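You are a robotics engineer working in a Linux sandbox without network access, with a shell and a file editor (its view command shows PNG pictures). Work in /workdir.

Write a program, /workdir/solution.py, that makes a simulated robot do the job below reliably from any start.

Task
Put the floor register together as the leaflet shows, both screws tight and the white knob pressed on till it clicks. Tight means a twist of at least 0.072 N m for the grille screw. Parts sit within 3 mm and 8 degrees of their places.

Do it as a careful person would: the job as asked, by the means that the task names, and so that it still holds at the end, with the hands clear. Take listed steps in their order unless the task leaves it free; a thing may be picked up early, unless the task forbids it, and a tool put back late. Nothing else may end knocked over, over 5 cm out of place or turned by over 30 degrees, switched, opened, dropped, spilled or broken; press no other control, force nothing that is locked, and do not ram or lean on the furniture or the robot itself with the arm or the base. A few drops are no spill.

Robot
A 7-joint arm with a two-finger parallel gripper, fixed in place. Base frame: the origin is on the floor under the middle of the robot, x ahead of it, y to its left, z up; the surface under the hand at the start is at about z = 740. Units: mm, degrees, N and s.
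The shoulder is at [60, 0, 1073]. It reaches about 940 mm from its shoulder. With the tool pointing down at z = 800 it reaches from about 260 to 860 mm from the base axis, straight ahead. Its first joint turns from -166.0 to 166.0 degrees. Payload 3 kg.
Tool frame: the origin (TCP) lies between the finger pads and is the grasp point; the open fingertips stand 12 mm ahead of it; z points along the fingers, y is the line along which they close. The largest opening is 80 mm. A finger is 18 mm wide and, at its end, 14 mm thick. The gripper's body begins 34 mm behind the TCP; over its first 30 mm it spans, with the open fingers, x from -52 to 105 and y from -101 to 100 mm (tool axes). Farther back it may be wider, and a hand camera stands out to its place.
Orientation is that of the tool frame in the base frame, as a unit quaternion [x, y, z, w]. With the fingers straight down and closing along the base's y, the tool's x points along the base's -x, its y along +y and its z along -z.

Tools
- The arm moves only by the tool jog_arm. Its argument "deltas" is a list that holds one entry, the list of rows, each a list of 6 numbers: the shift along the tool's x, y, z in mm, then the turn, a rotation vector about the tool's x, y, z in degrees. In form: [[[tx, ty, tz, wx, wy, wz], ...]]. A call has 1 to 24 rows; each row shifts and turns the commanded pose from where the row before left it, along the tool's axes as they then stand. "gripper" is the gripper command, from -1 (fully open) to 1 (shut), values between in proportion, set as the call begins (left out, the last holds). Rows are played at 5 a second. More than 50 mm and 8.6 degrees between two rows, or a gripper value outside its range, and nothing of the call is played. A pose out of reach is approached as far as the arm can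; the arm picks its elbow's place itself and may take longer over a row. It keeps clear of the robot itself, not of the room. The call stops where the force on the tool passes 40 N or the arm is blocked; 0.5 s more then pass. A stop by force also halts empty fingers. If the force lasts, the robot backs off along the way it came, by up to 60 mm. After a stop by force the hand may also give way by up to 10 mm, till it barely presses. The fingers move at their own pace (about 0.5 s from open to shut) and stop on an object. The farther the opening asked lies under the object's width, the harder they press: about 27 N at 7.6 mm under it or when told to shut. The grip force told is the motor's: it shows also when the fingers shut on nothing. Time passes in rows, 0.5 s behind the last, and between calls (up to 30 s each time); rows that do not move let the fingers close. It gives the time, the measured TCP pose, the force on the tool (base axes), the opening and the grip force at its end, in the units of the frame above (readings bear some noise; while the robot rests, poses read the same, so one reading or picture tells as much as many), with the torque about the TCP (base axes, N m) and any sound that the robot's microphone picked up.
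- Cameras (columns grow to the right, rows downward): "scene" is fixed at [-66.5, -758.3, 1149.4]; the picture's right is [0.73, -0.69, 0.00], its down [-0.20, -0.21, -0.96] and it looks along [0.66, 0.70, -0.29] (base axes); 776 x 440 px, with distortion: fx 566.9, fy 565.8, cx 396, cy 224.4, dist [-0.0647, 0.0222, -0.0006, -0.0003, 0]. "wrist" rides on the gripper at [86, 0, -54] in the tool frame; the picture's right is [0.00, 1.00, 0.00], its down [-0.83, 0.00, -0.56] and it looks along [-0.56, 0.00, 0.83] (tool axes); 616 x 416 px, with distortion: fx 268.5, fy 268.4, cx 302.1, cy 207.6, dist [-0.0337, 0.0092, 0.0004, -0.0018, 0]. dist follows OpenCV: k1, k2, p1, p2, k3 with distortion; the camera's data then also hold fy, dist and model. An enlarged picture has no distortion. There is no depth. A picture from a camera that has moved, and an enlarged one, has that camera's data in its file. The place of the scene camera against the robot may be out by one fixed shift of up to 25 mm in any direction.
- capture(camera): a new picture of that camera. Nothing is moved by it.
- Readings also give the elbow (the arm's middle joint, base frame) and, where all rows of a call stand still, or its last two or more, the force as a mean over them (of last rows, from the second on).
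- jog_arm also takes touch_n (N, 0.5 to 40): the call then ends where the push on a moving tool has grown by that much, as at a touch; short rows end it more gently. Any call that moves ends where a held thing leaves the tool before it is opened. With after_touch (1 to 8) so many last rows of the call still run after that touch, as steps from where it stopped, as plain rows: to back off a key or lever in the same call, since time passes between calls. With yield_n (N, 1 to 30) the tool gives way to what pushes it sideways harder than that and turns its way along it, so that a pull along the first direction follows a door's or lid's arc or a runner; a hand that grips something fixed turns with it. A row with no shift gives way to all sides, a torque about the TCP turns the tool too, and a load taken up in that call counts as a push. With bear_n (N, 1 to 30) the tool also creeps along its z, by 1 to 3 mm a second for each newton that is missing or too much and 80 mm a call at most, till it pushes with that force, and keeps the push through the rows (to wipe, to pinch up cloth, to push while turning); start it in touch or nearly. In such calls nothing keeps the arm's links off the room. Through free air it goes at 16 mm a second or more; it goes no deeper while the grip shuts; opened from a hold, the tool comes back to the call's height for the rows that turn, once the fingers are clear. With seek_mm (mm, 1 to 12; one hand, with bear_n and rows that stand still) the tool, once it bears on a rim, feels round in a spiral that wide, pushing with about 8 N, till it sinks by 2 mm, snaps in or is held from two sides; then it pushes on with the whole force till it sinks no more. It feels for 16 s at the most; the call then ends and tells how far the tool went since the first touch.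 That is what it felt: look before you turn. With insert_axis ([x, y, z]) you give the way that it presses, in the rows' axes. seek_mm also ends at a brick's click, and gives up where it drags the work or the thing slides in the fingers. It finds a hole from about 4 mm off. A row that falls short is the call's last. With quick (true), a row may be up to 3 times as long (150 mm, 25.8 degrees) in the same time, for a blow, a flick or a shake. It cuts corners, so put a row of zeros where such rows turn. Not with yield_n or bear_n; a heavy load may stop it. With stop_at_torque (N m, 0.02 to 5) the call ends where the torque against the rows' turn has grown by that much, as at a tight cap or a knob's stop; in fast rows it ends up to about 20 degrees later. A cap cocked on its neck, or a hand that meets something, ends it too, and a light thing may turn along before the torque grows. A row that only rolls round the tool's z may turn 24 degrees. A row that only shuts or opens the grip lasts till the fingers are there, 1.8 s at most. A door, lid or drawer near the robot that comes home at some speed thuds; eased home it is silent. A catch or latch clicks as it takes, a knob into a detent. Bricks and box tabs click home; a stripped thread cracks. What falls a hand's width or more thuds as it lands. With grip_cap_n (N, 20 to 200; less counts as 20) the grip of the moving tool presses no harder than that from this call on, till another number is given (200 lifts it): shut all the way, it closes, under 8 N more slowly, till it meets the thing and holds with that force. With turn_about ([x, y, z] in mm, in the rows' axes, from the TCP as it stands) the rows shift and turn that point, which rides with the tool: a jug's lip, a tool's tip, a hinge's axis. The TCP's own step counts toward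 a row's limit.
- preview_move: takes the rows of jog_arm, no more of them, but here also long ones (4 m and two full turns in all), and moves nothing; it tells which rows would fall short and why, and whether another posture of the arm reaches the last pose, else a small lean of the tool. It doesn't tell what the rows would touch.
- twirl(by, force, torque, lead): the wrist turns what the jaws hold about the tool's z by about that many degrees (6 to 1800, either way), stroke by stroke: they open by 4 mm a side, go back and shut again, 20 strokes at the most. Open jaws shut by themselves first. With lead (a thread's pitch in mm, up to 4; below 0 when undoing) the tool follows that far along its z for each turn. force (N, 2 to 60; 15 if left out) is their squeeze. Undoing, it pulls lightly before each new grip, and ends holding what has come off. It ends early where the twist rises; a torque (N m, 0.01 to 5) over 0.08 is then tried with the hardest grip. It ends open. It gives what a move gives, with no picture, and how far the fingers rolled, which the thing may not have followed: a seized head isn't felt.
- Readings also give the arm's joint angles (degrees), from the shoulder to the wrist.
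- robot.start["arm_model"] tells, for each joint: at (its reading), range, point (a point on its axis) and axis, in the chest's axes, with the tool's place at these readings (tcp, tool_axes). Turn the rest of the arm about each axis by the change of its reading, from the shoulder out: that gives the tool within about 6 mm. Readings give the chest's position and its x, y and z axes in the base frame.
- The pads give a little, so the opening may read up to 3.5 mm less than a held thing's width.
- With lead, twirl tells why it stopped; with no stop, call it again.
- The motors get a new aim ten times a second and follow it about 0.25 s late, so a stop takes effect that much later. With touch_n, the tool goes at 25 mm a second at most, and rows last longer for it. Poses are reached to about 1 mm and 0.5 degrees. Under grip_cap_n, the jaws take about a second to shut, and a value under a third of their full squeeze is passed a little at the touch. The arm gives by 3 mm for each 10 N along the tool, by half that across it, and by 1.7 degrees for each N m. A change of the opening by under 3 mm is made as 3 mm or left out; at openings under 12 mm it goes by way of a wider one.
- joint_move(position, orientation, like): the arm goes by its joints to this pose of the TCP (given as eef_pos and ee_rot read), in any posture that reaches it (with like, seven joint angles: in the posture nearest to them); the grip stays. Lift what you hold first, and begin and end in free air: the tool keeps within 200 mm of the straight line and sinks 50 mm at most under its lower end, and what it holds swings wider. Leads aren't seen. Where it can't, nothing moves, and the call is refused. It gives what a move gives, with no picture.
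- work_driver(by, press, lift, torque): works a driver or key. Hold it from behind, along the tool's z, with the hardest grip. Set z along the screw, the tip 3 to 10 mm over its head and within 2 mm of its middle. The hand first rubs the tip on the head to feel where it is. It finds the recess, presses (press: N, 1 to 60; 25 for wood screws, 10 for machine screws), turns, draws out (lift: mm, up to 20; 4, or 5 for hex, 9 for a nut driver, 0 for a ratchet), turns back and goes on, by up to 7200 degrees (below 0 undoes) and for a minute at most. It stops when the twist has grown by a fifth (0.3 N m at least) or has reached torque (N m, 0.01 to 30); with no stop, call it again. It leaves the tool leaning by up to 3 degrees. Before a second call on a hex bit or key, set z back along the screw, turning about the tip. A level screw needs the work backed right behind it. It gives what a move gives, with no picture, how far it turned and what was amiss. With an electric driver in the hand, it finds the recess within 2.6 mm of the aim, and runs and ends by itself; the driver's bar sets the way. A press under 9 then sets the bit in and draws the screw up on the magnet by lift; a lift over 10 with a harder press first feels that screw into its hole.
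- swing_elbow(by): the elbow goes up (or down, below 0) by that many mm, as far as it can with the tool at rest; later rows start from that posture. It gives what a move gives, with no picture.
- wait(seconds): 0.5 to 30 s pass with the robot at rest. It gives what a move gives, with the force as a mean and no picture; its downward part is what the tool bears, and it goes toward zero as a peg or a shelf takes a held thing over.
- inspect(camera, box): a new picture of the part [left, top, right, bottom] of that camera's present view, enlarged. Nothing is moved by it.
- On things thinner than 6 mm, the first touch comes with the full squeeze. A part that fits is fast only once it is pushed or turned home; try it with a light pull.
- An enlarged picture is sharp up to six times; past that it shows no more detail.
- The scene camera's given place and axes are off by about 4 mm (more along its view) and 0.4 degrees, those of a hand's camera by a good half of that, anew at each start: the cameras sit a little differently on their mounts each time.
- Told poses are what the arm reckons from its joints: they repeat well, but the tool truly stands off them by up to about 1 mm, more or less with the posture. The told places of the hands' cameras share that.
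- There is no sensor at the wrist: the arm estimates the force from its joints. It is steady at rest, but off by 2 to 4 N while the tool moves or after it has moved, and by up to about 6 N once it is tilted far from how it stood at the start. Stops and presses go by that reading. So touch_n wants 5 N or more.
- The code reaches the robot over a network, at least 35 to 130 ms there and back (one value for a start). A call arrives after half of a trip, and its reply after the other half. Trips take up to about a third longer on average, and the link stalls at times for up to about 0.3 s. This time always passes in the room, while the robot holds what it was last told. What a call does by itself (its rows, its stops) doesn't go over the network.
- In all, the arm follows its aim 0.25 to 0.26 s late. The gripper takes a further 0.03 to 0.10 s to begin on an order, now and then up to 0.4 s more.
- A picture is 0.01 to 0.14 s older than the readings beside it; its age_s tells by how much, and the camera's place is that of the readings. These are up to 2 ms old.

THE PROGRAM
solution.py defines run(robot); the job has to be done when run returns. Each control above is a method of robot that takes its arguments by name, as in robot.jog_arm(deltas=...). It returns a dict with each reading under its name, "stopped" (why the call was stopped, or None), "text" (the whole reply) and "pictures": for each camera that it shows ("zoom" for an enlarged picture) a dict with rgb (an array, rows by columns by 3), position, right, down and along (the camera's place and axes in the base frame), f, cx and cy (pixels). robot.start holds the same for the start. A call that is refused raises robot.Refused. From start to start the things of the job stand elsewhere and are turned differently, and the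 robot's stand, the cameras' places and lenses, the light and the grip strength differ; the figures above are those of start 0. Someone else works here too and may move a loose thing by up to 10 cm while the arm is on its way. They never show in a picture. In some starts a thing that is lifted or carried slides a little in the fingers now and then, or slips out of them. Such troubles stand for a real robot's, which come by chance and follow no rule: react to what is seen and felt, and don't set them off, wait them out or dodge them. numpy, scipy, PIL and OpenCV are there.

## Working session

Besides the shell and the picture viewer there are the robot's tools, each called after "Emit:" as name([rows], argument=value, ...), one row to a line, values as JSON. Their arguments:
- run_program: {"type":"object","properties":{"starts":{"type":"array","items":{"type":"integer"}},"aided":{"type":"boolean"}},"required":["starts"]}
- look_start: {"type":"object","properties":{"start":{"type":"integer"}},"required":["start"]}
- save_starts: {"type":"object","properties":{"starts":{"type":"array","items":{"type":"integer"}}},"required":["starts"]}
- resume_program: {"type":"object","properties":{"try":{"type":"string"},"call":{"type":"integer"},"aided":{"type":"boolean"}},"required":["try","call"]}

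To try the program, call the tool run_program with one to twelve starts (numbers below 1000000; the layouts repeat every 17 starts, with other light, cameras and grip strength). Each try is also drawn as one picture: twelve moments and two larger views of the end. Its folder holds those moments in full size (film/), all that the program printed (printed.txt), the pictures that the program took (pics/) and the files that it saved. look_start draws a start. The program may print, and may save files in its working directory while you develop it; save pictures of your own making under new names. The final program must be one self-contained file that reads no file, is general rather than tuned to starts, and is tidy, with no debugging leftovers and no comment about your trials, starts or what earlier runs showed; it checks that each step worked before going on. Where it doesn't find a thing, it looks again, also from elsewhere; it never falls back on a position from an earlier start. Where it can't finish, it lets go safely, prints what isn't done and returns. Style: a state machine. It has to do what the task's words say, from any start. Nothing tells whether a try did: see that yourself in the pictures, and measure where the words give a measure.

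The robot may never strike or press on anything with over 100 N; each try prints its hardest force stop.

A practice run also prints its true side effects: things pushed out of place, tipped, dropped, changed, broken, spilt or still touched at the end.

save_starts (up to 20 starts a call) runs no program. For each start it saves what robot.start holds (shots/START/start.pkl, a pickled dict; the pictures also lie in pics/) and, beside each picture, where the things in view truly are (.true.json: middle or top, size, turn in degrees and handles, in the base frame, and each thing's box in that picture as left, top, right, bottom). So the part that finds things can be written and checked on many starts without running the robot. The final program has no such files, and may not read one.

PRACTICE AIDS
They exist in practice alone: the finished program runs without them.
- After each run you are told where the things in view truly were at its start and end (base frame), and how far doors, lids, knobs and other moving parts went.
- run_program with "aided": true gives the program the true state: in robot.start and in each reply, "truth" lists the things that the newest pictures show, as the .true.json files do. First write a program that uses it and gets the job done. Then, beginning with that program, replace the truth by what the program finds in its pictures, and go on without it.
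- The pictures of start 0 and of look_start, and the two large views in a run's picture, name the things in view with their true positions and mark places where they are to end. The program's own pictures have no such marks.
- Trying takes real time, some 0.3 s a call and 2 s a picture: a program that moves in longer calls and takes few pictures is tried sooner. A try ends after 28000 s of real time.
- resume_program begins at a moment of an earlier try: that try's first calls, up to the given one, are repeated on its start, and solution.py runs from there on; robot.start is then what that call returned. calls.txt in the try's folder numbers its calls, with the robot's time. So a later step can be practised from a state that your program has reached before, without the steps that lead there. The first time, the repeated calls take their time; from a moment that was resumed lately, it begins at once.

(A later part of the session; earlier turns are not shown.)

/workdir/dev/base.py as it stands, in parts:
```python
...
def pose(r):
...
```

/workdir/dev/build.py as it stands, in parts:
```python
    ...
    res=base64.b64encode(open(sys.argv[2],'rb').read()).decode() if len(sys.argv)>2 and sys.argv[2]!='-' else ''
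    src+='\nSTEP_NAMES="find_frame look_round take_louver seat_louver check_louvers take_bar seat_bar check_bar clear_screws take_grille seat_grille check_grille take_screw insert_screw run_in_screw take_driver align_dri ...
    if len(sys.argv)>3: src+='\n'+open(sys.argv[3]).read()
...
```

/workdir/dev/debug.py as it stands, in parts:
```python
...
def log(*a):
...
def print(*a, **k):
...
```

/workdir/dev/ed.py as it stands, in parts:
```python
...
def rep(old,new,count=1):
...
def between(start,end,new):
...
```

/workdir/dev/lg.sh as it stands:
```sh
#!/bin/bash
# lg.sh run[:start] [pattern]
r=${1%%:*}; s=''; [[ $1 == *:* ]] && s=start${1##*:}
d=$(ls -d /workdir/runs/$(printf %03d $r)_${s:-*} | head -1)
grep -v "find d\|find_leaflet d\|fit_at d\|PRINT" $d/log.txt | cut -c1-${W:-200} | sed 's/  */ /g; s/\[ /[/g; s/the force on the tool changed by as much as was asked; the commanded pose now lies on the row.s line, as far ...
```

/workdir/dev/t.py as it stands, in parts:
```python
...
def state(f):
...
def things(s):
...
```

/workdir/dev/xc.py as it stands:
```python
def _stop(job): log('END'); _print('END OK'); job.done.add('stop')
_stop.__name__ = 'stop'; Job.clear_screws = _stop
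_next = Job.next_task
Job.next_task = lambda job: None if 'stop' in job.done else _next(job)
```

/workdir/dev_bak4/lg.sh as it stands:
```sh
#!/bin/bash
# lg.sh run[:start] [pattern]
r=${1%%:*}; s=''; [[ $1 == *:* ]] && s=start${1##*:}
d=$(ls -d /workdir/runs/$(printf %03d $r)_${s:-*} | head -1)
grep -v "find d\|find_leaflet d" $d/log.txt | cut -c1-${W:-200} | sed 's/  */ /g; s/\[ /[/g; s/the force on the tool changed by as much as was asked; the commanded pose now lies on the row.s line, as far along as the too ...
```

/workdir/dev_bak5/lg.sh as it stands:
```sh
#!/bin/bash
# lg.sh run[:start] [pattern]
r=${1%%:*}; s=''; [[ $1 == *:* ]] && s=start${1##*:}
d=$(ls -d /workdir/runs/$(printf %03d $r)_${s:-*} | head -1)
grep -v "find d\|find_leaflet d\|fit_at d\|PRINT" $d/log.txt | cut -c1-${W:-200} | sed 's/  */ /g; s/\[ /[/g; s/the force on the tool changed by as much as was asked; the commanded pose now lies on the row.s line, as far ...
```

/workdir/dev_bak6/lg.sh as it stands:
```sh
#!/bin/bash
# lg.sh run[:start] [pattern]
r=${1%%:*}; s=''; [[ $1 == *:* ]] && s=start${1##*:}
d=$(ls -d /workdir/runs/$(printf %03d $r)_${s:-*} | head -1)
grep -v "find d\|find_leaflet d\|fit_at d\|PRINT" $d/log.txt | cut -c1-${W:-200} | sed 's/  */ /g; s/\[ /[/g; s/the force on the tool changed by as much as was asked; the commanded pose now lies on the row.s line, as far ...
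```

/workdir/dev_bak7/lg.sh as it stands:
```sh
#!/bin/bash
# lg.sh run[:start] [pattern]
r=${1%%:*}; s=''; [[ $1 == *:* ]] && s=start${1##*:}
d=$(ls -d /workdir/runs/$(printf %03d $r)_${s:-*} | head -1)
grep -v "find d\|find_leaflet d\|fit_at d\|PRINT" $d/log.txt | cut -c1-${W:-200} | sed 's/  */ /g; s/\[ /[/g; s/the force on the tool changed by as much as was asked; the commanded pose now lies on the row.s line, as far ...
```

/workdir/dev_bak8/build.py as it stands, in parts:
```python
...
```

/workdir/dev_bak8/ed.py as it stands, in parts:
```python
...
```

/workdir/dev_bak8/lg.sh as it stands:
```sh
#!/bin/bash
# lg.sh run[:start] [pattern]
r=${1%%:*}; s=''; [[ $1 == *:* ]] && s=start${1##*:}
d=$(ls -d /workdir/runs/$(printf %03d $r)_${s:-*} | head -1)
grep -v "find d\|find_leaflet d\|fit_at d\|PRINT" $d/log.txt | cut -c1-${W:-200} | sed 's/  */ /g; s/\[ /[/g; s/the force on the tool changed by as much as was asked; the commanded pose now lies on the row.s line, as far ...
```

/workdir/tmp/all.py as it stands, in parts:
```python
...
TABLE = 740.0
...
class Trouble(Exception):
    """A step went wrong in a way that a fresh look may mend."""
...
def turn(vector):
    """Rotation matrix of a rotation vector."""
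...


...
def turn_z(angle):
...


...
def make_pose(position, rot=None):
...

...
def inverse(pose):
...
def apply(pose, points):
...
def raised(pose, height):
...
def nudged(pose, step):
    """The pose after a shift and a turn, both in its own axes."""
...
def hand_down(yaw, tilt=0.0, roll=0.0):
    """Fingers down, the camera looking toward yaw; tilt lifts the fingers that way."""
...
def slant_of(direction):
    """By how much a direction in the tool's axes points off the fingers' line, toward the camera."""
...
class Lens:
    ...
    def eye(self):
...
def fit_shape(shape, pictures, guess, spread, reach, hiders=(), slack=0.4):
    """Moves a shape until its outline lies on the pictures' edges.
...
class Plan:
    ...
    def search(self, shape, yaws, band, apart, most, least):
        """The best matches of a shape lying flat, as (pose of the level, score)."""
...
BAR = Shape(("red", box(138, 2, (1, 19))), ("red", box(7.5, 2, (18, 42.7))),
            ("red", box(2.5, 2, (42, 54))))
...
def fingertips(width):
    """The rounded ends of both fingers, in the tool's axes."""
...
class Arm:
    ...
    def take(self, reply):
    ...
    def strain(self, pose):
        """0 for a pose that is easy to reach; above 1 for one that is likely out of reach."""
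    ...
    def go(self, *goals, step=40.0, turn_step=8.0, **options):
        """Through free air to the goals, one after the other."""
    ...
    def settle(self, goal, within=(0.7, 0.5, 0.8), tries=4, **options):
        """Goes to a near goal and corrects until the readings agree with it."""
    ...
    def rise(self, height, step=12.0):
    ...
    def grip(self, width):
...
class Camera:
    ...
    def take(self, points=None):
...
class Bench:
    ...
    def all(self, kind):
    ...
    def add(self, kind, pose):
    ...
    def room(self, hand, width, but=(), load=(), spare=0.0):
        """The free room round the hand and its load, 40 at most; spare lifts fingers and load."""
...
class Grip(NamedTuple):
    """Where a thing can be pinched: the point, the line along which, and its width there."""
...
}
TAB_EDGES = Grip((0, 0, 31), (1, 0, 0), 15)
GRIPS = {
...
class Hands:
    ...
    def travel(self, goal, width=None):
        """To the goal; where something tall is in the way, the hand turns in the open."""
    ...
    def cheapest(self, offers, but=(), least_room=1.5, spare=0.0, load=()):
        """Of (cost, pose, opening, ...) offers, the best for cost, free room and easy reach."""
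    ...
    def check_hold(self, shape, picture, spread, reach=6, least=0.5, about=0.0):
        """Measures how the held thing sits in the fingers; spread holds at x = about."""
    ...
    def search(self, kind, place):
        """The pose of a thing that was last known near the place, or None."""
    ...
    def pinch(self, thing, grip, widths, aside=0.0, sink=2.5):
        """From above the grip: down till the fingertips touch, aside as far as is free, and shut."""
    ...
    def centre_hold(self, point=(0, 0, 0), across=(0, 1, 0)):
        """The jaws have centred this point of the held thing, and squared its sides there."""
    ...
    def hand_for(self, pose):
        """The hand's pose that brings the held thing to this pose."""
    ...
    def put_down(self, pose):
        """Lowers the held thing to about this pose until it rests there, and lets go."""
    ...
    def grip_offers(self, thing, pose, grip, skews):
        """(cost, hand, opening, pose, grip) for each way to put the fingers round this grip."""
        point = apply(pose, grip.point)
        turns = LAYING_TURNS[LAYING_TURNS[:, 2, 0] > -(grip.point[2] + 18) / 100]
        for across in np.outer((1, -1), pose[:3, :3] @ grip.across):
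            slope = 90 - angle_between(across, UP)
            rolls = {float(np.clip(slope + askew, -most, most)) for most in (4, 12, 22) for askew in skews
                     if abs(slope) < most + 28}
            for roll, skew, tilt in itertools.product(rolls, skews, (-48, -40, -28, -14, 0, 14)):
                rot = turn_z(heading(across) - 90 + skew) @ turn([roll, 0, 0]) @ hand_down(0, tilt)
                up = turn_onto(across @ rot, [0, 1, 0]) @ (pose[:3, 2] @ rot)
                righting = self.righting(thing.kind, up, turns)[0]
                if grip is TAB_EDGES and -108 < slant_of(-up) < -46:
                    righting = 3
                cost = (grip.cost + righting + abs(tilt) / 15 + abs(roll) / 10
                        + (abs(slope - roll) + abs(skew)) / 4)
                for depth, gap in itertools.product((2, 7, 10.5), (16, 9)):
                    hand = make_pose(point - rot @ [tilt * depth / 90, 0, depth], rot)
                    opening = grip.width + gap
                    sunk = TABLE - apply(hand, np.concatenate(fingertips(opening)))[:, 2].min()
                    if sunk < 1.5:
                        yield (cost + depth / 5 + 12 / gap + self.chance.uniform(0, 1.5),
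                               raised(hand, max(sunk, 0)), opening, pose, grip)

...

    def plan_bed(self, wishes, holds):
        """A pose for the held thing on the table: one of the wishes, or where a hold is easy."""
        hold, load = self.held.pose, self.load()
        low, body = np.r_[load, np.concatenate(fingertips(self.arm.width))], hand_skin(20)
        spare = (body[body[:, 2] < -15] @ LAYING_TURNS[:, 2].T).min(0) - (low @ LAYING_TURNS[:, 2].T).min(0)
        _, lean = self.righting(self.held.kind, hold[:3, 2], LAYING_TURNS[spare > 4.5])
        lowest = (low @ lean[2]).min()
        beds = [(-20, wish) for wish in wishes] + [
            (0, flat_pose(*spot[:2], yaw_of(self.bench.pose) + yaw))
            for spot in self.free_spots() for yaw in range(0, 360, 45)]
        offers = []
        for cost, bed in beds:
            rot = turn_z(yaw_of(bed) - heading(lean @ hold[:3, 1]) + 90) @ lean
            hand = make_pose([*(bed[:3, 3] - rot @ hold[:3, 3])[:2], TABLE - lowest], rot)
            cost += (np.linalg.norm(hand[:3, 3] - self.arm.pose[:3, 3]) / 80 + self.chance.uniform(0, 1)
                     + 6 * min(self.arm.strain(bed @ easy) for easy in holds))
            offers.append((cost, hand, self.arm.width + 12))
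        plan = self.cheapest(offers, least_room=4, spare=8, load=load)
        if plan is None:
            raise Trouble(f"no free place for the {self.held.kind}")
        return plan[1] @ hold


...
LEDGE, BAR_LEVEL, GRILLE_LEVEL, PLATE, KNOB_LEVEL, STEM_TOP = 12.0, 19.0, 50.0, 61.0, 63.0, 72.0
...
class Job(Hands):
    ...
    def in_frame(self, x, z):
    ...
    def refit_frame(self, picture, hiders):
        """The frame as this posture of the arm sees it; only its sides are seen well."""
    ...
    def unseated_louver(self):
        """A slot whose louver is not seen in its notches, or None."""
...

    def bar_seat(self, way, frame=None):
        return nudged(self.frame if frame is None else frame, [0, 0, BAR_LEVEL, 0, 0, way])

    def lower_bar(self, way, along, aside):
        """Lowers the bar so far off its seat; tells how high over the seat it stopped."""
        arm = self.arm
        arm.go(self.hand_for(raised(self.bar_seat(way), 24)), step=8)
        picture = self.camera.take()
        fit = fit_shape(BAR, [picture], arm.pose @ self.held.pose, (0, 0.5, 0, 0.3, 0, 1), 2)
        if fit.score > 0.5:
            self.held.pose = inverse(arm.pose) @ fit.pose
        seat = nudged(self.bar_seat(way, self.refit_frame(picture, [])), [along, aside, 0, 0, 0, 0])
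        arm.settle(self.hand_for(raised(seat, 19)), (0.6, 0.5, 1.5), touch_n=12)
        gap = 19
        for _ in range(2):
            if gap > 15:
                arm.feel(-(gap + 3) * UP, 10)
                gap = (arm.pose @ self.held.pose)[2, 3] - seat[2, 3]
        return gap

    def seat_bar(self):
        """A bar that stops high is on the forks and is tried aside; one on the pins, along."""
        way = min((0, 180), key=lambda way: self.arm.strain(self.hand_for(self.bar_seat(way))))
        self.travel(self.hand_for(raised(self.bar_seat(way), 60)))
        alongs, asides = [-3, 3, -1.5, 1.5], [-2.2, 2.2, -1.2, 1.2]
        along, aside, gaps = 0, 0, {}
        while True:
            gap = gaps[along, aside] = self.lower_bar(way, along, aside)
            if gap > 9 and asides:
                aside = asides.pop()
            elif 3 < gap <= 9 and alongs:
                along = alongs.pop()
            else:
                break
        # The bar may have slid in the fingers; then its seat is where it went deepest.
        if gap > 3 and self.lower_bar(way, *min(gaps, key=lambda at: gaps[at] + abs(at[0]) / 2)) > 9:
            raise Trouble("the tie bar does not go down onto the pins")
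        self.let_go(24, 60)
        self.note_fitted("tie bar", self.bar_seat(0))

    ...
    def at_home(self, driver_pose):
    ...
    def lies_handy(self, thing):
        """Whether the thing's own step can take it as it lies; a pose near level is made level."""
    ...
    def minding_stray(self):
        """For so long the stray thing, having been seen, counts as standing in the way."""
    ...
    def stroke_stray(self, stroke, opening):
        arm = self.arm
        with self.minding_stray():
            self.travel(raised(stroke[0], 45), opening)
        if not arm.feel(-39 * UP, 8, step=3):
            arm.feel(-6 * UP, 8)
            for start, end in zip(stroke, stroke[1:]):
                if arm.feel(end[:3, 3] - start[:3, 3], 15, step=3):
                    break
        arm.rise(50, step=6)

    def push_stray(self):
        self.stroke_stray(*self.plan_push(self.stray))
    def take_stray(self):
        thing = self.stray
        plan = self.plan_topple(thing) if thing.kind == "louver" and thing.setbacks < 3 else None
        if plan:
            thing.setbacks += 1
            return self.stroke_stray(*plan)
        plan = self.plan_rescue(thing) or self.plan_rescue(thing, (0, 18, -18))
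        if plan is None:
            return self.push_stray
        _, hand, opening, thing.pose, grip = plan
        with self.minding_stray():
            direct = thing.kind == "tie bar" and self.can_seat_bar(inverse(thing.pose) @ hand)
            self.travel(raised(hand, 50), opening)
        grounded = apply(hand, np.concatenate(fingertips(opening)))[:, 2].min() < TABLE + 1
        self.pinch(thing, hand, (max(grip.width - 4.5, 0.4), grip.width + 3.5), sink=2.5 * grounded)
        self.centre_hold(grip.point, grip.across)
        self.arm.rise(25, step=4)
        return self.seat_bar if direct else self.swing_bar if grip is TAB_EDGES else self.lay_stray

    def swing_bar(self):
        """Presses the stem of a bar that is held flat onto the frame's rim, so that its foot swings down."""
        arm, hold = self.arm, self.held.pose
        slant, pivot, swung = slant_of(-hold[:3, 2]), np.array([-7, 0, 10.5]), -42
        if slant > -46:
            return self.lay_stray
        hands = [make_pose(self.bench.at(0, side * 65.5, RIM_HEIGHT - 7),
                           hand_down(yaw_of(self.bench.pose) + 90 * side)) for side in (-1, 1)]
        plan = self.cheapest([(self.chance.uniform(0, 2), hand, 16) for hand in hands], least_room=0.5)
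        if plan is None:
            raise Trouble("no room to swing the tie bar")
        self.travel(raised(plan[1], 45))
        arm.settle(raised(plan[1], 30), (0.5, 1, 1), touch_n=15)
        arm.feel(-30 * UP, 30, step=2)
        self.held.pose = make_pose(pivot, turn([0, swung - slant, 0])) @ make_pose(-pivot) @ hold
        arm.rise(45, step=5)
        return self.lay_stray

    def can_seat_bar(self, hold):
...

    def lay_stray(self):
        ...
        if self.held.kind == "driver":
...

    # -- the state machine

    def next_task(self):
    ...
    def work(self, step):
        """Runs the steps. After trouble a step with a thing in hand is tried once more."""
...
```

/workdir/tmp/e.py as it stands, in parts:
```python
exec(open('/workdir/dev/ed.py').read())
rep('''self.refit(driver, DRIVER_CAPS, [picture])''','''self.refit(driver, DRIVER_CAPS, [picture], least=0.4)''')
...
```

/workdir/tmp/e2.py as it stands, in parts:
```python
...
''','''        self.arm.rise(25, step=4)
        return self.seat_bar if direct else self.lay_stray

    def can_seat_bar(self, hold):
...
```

View /workdir/tmp/a.png

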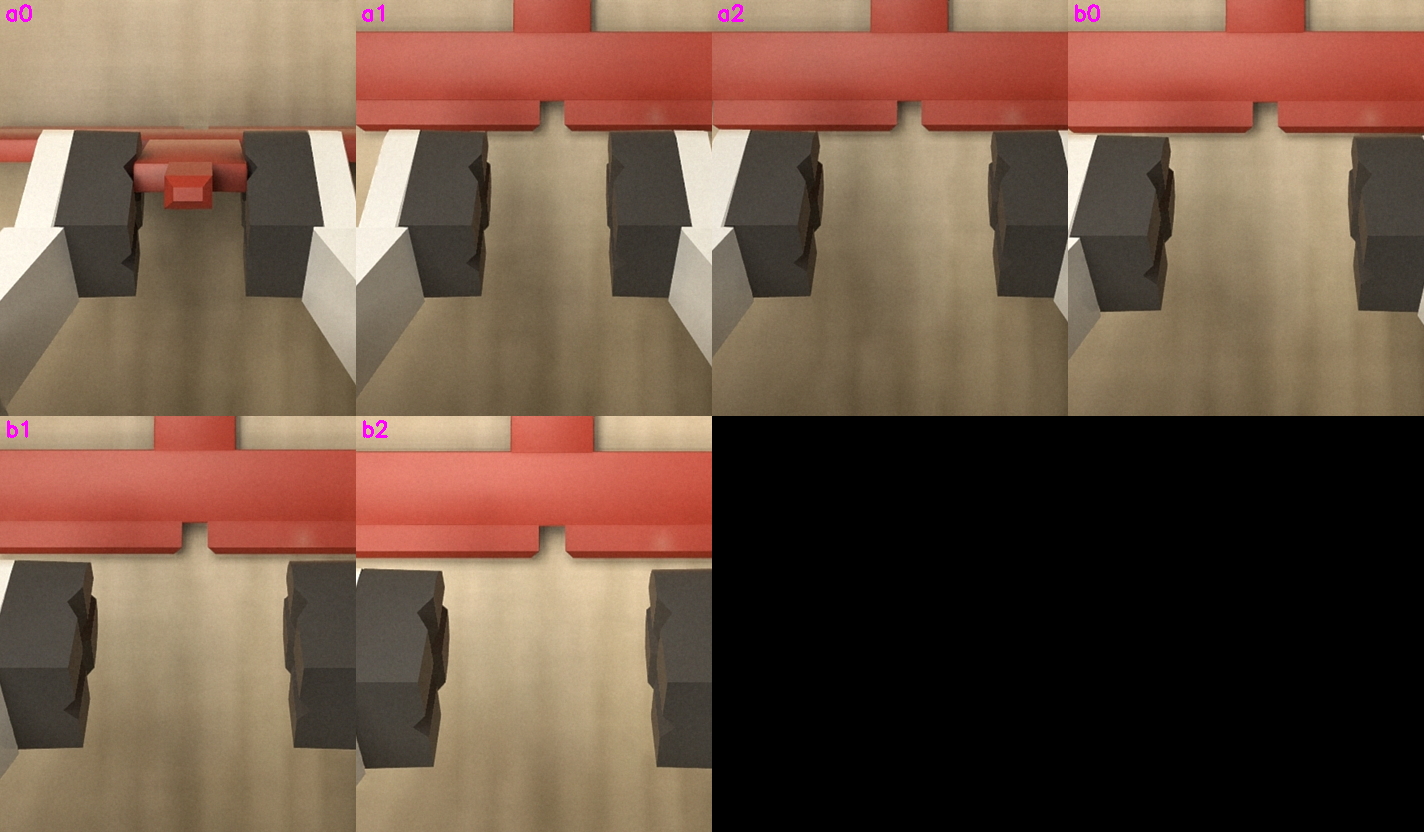

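```bash
cd /workdir && cat > tmp/t1.py <<'EOF'
exec(open('/workdir/dev/t.py').read())
import re
seen={}
for d in sorted(glob.glob('/workdir/runs/05[23]_start*')+glob.glob('/workdir/runs/04[68]_start*')):
    s=int(d.split('start')[1])
    m=re.search(r'\[(\d+) \d+s\] STEP seat_bar',open(d+'/log.txt').read())
    if m and s%17 not in seen: seen[s%17]=f'{d}/state{m.group(1)}.pkl'
for k in sorted(seen):
    job=state(seen[k]); job.held=None; out=[]
    for gz,ptilt in ((37.5,-48),(37.5,-44)):
      flat=make_pose([0,0,0],turn([-90,0,0]))   # stem toward +y
      rot=hand_down(90,ptilt); hand=make_pose(apply(flat,[0,0,gz])-rot@[ptilt*10.5/90,0,10.5],rot)
      hold=inverse(hand)@flat
      for way in (0,180):
        for lean in (0,4):
            seat=job.bar_seat(way); h=nudged(seat,[0,0,0,lean*np.sign(1),0,0])@inverse(hold); h2=nudged(seat,[0,0,0,-lean,0,0])@inverse(hold)
            h=min((h,h2),key=lambda p:p[2,2])
            side=np.sign(apply(inverse(job.bench.pose),apply(h,[0,0,-100]))[1])
            out.append((ptilt,side,lean,job.arm.strain(h),job.bench.room(h,24)))
    print(k,' | '.join(f'{a} {"F" if b<0 else "B"}{c} s{d:.1f} r{e:.0f}' for a,b,c,d,e in sorted(out)), round(slant_of(-hold[:3,2])))
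EOF
python3 tmp/t1.py
```

```text
0 -48 F0 s0.9 r5 | -48 F4 s0.6 r13 | -48 B0 s0.2 r15 | -48 B4 s0.2 r15 | -44 F0 s1.1 r-3 | -44 F4 s0.8 r5 | -44 B0 s0.2 r8 | -44 B4 s0.2 r15 46
1 -48 F0 s1.1 r6 | -48 F4 s0.8 r13 | -48 B0 s0.2 r15 | -48 B4 s0.2 r15 | -44 F0 s1.3 r3 | -44 F4 s1.1 r8 | -44 B0 s0.2 r2 | -44 B4 s0.2 r15 46
2 -48 F0 s0.9 r5 | -48 F4 s0.6 r13 | -48 B0 s0.0 r-16 | -48 B4 s0.0 r-3 | -44 F0 s1.1 r-3 | -44 F4 s0.8 r5 | -44 B0 s0.0 r-34 | -44 B4 s0.0 r-13 46
3 -48 F0 s1.0 r5 | -48 F4 s0.8 r13 | -48 B0 s0.2 r15 | -48 B4 s0.2 r15 | -44 F0 s1.3 r-3 | -44 F4 s1.0 r5 | -44 B0 s0.2 r8 | -44 B4 s0.2 r15 46
4 -48 F0 s0.9 r5 | -48 F4 s0.6 r13 | -48 B0 s0.2 r15 | -48 B4 s0.2 r15 | -44 F0 s1.1 r-3 | -44 F4 s0.8 r5 | -44 B0 s0.2 r6 | -44 B4 s0.2 r15 46
6 -48 F0 s1.1 r5 | -48 F4 s0.8 r13 | -48 B0 s0.2 r15 | -48 B4 s0.2 r15 | -44 F0 s1.3 r-3 | -44 F4 s1.1 r5 | -44 B0 s0.2 r8 | -44 B4 s0.2 r15 46
7 -48 F0 s0.6 r5 | -48 F4 s0.3 r13 | -48 B0 s0.5 r15 | -48 B4 s0.5 r15 | -44 F0 s0.8 r-3 | -44 F4 s0.6 r5 | -44 B0 s0.8 r8 | -44 B4 s0.5 r15 46
8 -48 F0 s1.1 r5 | -48 F4 s0.9 r13 | -48 B0 s0.3 r15 | -48 B4 s0.3 r15 | -44 F0 s1.4 r-3 | -44 F4 s1.1 r5 | -44 B0 s0.3 r8 | -44 B4 s0.3 r15 46
9 -48 F0 s1.1 r5 | -48 F4 s0.9 r13 | -48 B0 s0.3 r15 | -48 B4 s0.3 r15 | -44 F0 s1.4 r-3 | -44 F4 s1.1 r5 | -44 B0 s0.3 r8 | -44 B4 s0.3 r15 46
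10 -48 F0 s1.0 r5 | -48 F4 s0.8 r13 | -48 B0 s0.0 r-17 | -48 B4 s0.0 r-6 | -44 F0 s1.2 r-3 | -44 F4 s1.0 r5 | -44 B0 s0.0 r-35 | -44 B4 s0.0 r-15 46
11 -48 F0 s0.9 r5 | -48 F4 s0.7 r13 | -48 B0 s0.0 r-26 | -48 B4 s0.0 r-19 | -44 F0 s1.1 r-3 | -44 F4 s0.9 r5 | -44 B0 s0.0 r-43 | -44 B4 s0.0 r-24 46
12 -48 F0 s1.1 r5 | -48 F4 s0.8 r13 | -48 B0 s0.2 r15 | -48 B4 s0.2 r15 | -44 F0 s1.3 r-3 | -44 F4 s1.1 r5 | -44 B0 s0.2 r8 | -44 B4 s0.2 r15 46
13 -48 F0 s1.0 r5 | -48 F4 s0.7 r13 | -48 B0 s0.0 r15 | -48 B4 s0.0 r15 | -44 F0 s1.2 r-3 | -44 F4 s1.0 r5 | -44 B0 s0.0 r8 | -44 B4 s0.0 r15 46
14 -48 F0 s0.9 r5 | -48 F4 s0.6 r13 | -48 B0 s0.2 r15 | -48 B4 s0.2 r15 | -44 F0 s1.1 r2 | -44 F4 s0.8 r5 | -44 B0 s0.2 r8 | -44 B4 s0.2 r15 46
15 -48 F0 s1.1 r5 | -48 F4 s0.8 r13 | -48 B0 s0.2 r15 | -48 B4 s0.2 r15 | -44 F0 s1.3 r-3 | -44 F4 s1.1 r5 | -44 B0 s0.2 r8 | -44 B4 s0.2 r15 46
16 -48 F0 s0.7 r5 | -48 F4 s0.5 r13 | -48 B0 s0.0 r8 | -48 B4 s0.0 r15 | -44 F0 s0.9 r-2 | -44 F4 s0.7 r5 | -44 B0 s0.0 r-11 | -44 B4 s0.0 r10 46
```

```bash
cd /workdir && cat > tmp/e1.py <<'EOF'
exec(open('/workdir/dev/ed.py').read())
rep('TAB_EDGES = Grip((0, 0, 31), (1, 0, 0), 15)','TAB_EDGES = Grip((0, 0, 37.5), (1, 0, 0), 15)')
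rep('''                if grip is TAB_EDGES and -108 < slant_of(-up) < -46:
                    righting = 3
''','''                if grip is TAB_EDGES:
                    righting = abs(slant_of(-up)) / 15 if -44 < slant_of(-up) < 47 else 25
''')
between('''        _, hand, opening, thing.pose, grip = plan
''','''    # -- the state machine
''','''        _, hand, opening, thing.pose, grip = plan
        with self.minding_stray():
            direct = thing.kind == "tie bar" and self.plan_seating(inverse(hand) @ thing.pose)
            if direct and self.unseated_louver() is not None:
                direct = None
                if apply(thing.pose, BAR.middle)[2] < TABLE + 20:
                    self.bench.add(thing.kind, thing.pose)
            if not self.bench.all("tie bar")[1:]:
                self.travel(raised(hand, 50), opening)
        grounded = apply(hand, np.concatenate(fingertips(opening)))[:, 2].min() < TABLE + 1
        self.pinch(thing, hand, (max(grip.width - 4.5, 0.4), grip.width + 3.5), sink=2.5 * grounded)
        self.centre_hold(grip.point, grip.across)
        self.arm.rise(25, step=4)
        return self.seat_bar if direct else self.lay_stray

    def lay_stray(self):
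        wishes, holds = [], [make_pose([0, 0, 18], hand_down(side)) for side in (0, 180)]
        rest = np.eye(4)
        if self.held.kind == "driver":
            holds = [make_pose([4, 0, 16], hand_down(180, -40))]
            wishes = [] if self.at_home(self.home) else [self.driver_home]
        elif self.by_tab_edges():
            side = np.sign(self.held.pose[2, 1])
            rest = make_pose([0, 0, 0], turn([90 * side, 0, 0]))
            holds = [make_pose([0, 41 * side, 14], hand_down(90 * side, -48))]
        self.put_down(self.plan_bed(wishes, holds, rest))

''')
between('''        with self.minding_stray():
            direct =''','''        grounded =''','''        with self.minding_stray():
            direct = thing.kind == "tie bar" and self.plan_seating(inverse(hand) @ thing.pose)
            unready = direct and self.unseated_louver() is not None
        if unready and apply(thing.pose, BAR.middle)[2] < TABLE + 20:
            self.bench.things.append(thing)
            self.stray = None
            return self.check_louvers
        with self.minding_stray():
            self.travel(raised(hand, 50), opening)
''')
rep('''        return self.seat_bar if direct else self.lay_stray
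''','''        return self.seat_bar if direct and not unready else self.lay_stray
''')
rep('''    def plan_bed(self, wishes, holds):
        """A pose for the held thing on the table: one of the wishes, or where a hold is easy."""
        hold, load = self.held.pose, self.load()
''','''    def plan_bed(self, wishes, holds, rest):
        """A pose for the held thing on the table: one of the wishes, or where a hold is easy.

        rest gives the axes, in the thing's own, that are to stand upright; holds are told in those.
        """
        hold, load = self.held.pose @ rest, self.load()
''')
rep('''                     + 6 * min(self.arm.strain(bed @ easy) for easy in holds))
''','''                     + min(6 * self.arm.strain(bed @ easy) + 12 * (self.bench.room(bed @ easy, 32) < 3)
                           for easy in holds))
''')
rep('''        return plan[1] @ hold
''','''        return plan[1] @ self.held.pose
''')
between('''    def bar_seat(self, way, frame=None):''','''        arm.settle(self.hand_for(raised(seat, 19)), (0.6, 0.5, 1.5), touch_n=12)
''','''    def bar_seat(self, way, lean=0.0):
        return self.in_frame(0, BAR_LEVEL) @ make_pose([0, 0, 0], turn_z(way) @ turn([lean, 0, 0]))

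    def by_tab_edges(self):
        return self.held.kind == "tie bar" and abs(self.held.pose[1, 0]) > 0.8

    def plan_seating(self, hold):
        """(cost, hand, opening, seat) for a tie bar so held; it may lean a little to spare the hand."""
        seats = [(abs(lean), self.bar_seat(way, lean)) for way in (0, 180) for lean in (0, 3, -3, 6, -6)]
        return self.cheapest([(cost, seat @ inverse(hold), 24, seat) for cost, seat in seats], [self.stray], 3)

    def lower_bar(self, seat, along, aside):
        """Lowers the bar so far off its seat; tells how high over the seat it stopped."""
        arm = self.arm
        arm.go(self.hand_for(raised(seat, 24)), step=8)
        if not self.by_tab_edges():
            picture = self.camera.take()
            fit = fit_shape(BAR, [picture], arm.pose @ self.held.pose, (0, 0.5, 0, 0.3, 0, 1), 2)
            if fit.score > 0.5:
                self.held.pose = inverse(arm.pose) @ fit.pose
            seat = self.refit_frame(picture, []) @ inverse(self.frame) @ seat
        seat = nudged(seat, [along, aside, 0, 0, 0, 0])
''')
between('''        way = min((0, 180), key=lambda way: self.arm.strain(self.hand_for(self.bar_seat(way))))
''','''        alongs, asides =''','''        plan = self.plan_seating(self.held.pose)
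        if plan is None:
            raise Trouble("no room to set the tie bar on the pins")
        seat = plan[3]
        self.travel(self.hand_for(raised(seat, 60)))
        if self.by_tab_edges():
            self.check_hold(BAR, self.camera.take(), (0.5, 0, 2.5, 0, 1, 0), 4, 0.35)
''')
rep('self.lower_bar(way, along, aside)','self.lower_bar(seat, along, aside)')
rep('self.lower_bar(way, *min(','self.lower_bar(seat, *min(')
EOF
python3 tmp/e1.py && sed -i 's/ swing_bar//' dev/build.py && grep -n "bar_seat(" dev/p*.py | cut -c1-150 && python3 dev/build.py dev runs/054_start197/state269.pkl dev/xc.py && python3 dev/lint.py | grep -v "unused local\|undefined log"; cat > dev/x1.py <<'EOF'
def experiment(job):
    job.lies_handy(job.stray); job.work(job.take_stray)
EOF
cat dev/xc.py >> dev/x1.py; python3 dev/build.py dev runs/054_start197/state269.pkl dev/x1.py
```

```text
dev/p5_steps.py:202:            strain = min(self.arm.strain(self.bar_seat(way) @ hold) for way in (0, 180))
dev/p5_steps.py:226:    def bar_seat(self, way, lean=0.0):
dev/p5_steps.py:234:        seats = [(abs(lean), self.bar_seat(way, lean)) for way in (0, 180) for lean in (0, 3, -3, 6, -6)]
dev/p5_steps.py:279:        self.note_fitted("tie bar", self.bar_seat(0))
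dev/p5_steps.py:282:        seat = self.bar_seat(0)
dev/p7_driver.py:171:        arm, stem, spread = self.arm, self.bar_seat(0), (0.7, 0.5, 2.5, 0, 1, 0)
dev/p9_run.py:14:                 "tie bar": [self.bar_seat(0), self.bar_seat(180)],
2826 lines
used once: []
unknown attrs: {'TONES'}
long lines 10 of 2664
2828 lines
```

Emit:
resume_program(try="054_start197", call=269)

```text
start 197: the program ran to its end; ended at 608 s after 59 calls; force stops 0; side effects: none; picture: runs/059_start197/film.png
truly, at the start (base frame, mm): louver middle [402.0, 328.0, 750.0], turned -83.0 degrees; louver middle [481.0, 446.0, 750.0], turned -88.0 degrees; louver middle [524.0, 583.0, 750.0], turned -133.0 degrees; louver middle [352.0, 441.0, 750.0], turned 143.0 degrees; louver middle [511.0, 342.0, 750.0], turned 25.0 degrees; louver middle [362.0, 583.0, 750.0], turned 64.0 degrees; louver middle [643.0, 354.0, 750.0], turned -156.0 degrees; tie bar middle [566.0, -289.0, 772.0], turned -81.0 degrees; floor grille middle [397.0, 87.0, 745.0], turned -90.0 degrees; grille screw middle [642.0, -244.0, 743.0], turned -99.0 degrees; grille screw middle [658.0, -354.0, 743.0], turned -17.0 degrees; slide knob middle [754.0, -251.0, 749.0], turned -102.0 degrees; leaflet middle [753.0, 15.0, 873.0], turned -89.0 degrees; register frame middle [545.0, 100.0, 768.0], turned -90.0 degrees; screw block middle [490.0, -190.0, 749.0], turned -90.0 degrees; slotted block middle [566.0, -289.0, 749.0], turned -81.0 degrees
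truly, at the end (base frame, mm): louver middle [546.0, 142.0, 762.0], turned -90.0 degrees; louver middle [546.0, 226.0, 762.0], turned -90.0 degrees; louver middle [546.0, 184.0, 762.0], turned -90.0 degrees; louver middle [545.0, -26.0, 762.0], turned -90.0 degrees; louver middle [546.0, 58.0, 762.0], turned -90.0 degrees; louver middle [546.0, 16.0, 762.0], turned -90.0 degrees; louver middle [546.0, 100.0, 762.0], turned -90.0 degrees; tie bar middle [546.0, 100.0, 786.0], turned -90.0 degrees; floor grille middle [397.0, 87.0, 745.0], turned -90.0 degrees; grille screw middle [642.0, -244.0, 743.0], turned -99.0 degrees; grille screw middle [658.0, -354.0, 743.0], turned -17.0 degrees; slide knob middle [754.0, -251.0, 749.0], turned -102.0 degrees; register frame middle [545.0, 100.0, 768.0], turned -90.0 degrees; leaflet middle [753.0, 15.0, 873.0], turned -89.0 degrees; screw block middle [490.0, -190.0, 749.0], turned -90.0 degrees; cross screwdriver middle [380.0, -284.0, 755.0], turned -120.0 degrees
END OK
calls 328 pics 9 sim 608s real 93s cpu 9s
```

```bash
cd /workdir && W=190 dev/lg.sh 59 "" | grep -v "LOUVER shown\|fit_near\|fit_long" | head -60
```

```text
[269 0s] STEP take_stray
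[273 493s] feel [-0. -0. -36.] False h 27.3 aim [-0.37 -0.08 -0.42] F [1.1, -0.5, 1.0]
[274 494s] settle 1 miss [-0.49 0.02 -0.27 0.26 0.03 0.03] aim [-0.49 0.02 -0.27] j [26. 39. 18. 113. -42. 69. -16.]
[275 497s] jog_arm {'touch_n': 6} -> stopped in row 11: touch
[275 497s] feel [-0. -0. -16.5] True h 14.6 aim [0. 0. 0.] F [0.5, 0.0, 0.4]
[276 498s] grip 0 -> 15.5 36.5
[277 501s] STEP lay_stray
[279 508s] feel [-0. -0. -17.] False h 25.2 aim [-0.37 -0.11 -0.89] F [-0.1, -0.6, -3.0]
[280 511s] jog_arm {'touch_n': 6} -> stopped in row 11: touch
[280 511s] feel [-0. -0. -16.] True h 14.4 aim [0. 0. 0.] F [0.7, -0.1, -0.5]
[281 512s] grip 27.5 -> 27.4 0.0
[283 515s] STEP find_stray
[302 548s] SEARCH tie bar [-275.78 -35.11 1.94] -> (array([-275.89, -34.2 , 0.71]), 'x', array([-0.71, 0.7 , -0. ]), 'z', array([-0.7 , -0.71, -0.04])) []
[302 548s] STEP take_stray
[309 570s] feel [-0. -0. -36.] False h 27.2 aim [-0.04 -0.17 -0.02] F [1.9, 1.1, -0.1]
[310 571s] settle 1 miss [-0.16 -0.24 -0.01 0.06 0.24 0.15] aim [-0.16 -0.24 -0.01] j [44. 44. 13. 106. -66. 65. -33.]
[311 574s] jog_arm {'touch_n': 6} -> stopped in row 11: touch
[311 574s] feel [-0. -0. -16.5] True h 14.2 aim [0. 0. 0.] F [1.5, 0.7, -0.7]
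[312 575s] grip 0 -> 15.1 37.0
[313 578s] STEP seat_bar
[317 590s] fit#10 ? check_hold[0.78, 0.77, 0.77, 0.1] d [0.01 -0. 0.04 0. 0.12 -0. ] score 0.78 n 374 at [542.78 98.52 818.79] -90.2
[317 590s] held tie bar [19.11 -0.01 39.15] x [0.08 -57.3 0.09] y [-42.4 -0. 38.55]
[321 596s] settle 3 miss [0.49 -0.33 -0.15 -0.08 -0.02 -0. ] aim [-0.91 0.51 0.72] j [94. 53. -63. 140. 142. 24. -86.]
[322 599s] feel [-0. -0. -22.] False h 61.9 aim [1.58 0.3 2.95] F [1.8, 0.5, 5.3]
[323 601s] grip 24 -> 24.1 0.1
[325 604s] STEP check_bar
[328 608s] fit#11 BAR_BACK bar_seated d [-0.29 0.34 2.13 -0. -0.06 -0.18] score 0.76 n 208 at [544.36 99.43 761.13] -90.3
[328 608s] END
```

```bash
cd /workdir && ls && ls dev && wc -l dev/p*.py && cat dev/build.py
```

```text
dev
dev_bak1
dev_bak2
dev_bak3
dev_bak4
dev_bak5
dev_bak6
dev_bak7
dev_bak8
pics
runs
shots
solution.py
start0
tmp
base.py
build.py
debug.py
ed.py
ev.sh
fits.py
lg.sh
lint.py
mont.py
p0_base.py
p1_vision.py
p2_parts.py
p3_arm.py
p4_job.py
p5_steps.py
p6_screws.py
p7_driver.py
p9_run.py
shots.sh
survey_test.py
t.py
tools.py
x1.py
x2.py
x_knob.py
xa.py
xb.py
xc.py
   133 dev/p0_base.py
   379 dev/p1_vision.py
   119 dev/p2_parts.py
   294 dev/p3_arm.py
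   704 dev/p4_job.py
   296 dev/p5_steps.py
   294 dev/p6_screws.py
   216 dev/p7_driver.py
   229 dev/p9_run.py
  2664 total
"""build.py final | dev [statefile [experiment.py]]"""
import glob,sys,base64
src=''.join(open(f).read() for f in sorted(glob.glob('/workdir/dev/p[0-9]_*.py')))
if sys.argv[1]=='dev':
    res=base64.b64encode(open(sys.argv[2],'rb').read()).decode() if len(sys.argv)>2 and sys.argv[2]!='-' else ''
    src+='\nSTEP_NAMES="find_frame look_round take_louver seat_louver check_louvers take_bar seat_bar check_bar clear_screws take_grille seat_grille check_grille take_screw insert_screw run_in_screw take_driver align_driver tighten_screw return_driver take_knob set_knob_on press_knob finish find_stray take_stray push_stray lay_stray clear_slot".split()\nRESUME=%r\nFRESH=dict(driver_home=None,loose_heads={},suspect=None,mishaps=[])\n'%res+open('/workdir/dev/debug.py').read()
    if len(sys.argv)>3: src+='\n'+open(sys.argv[3]).read()
open('/workdir/solution.py','w').write(src); compile(src,'s','exec'); print(len(src.split('\n')),'lines')
```

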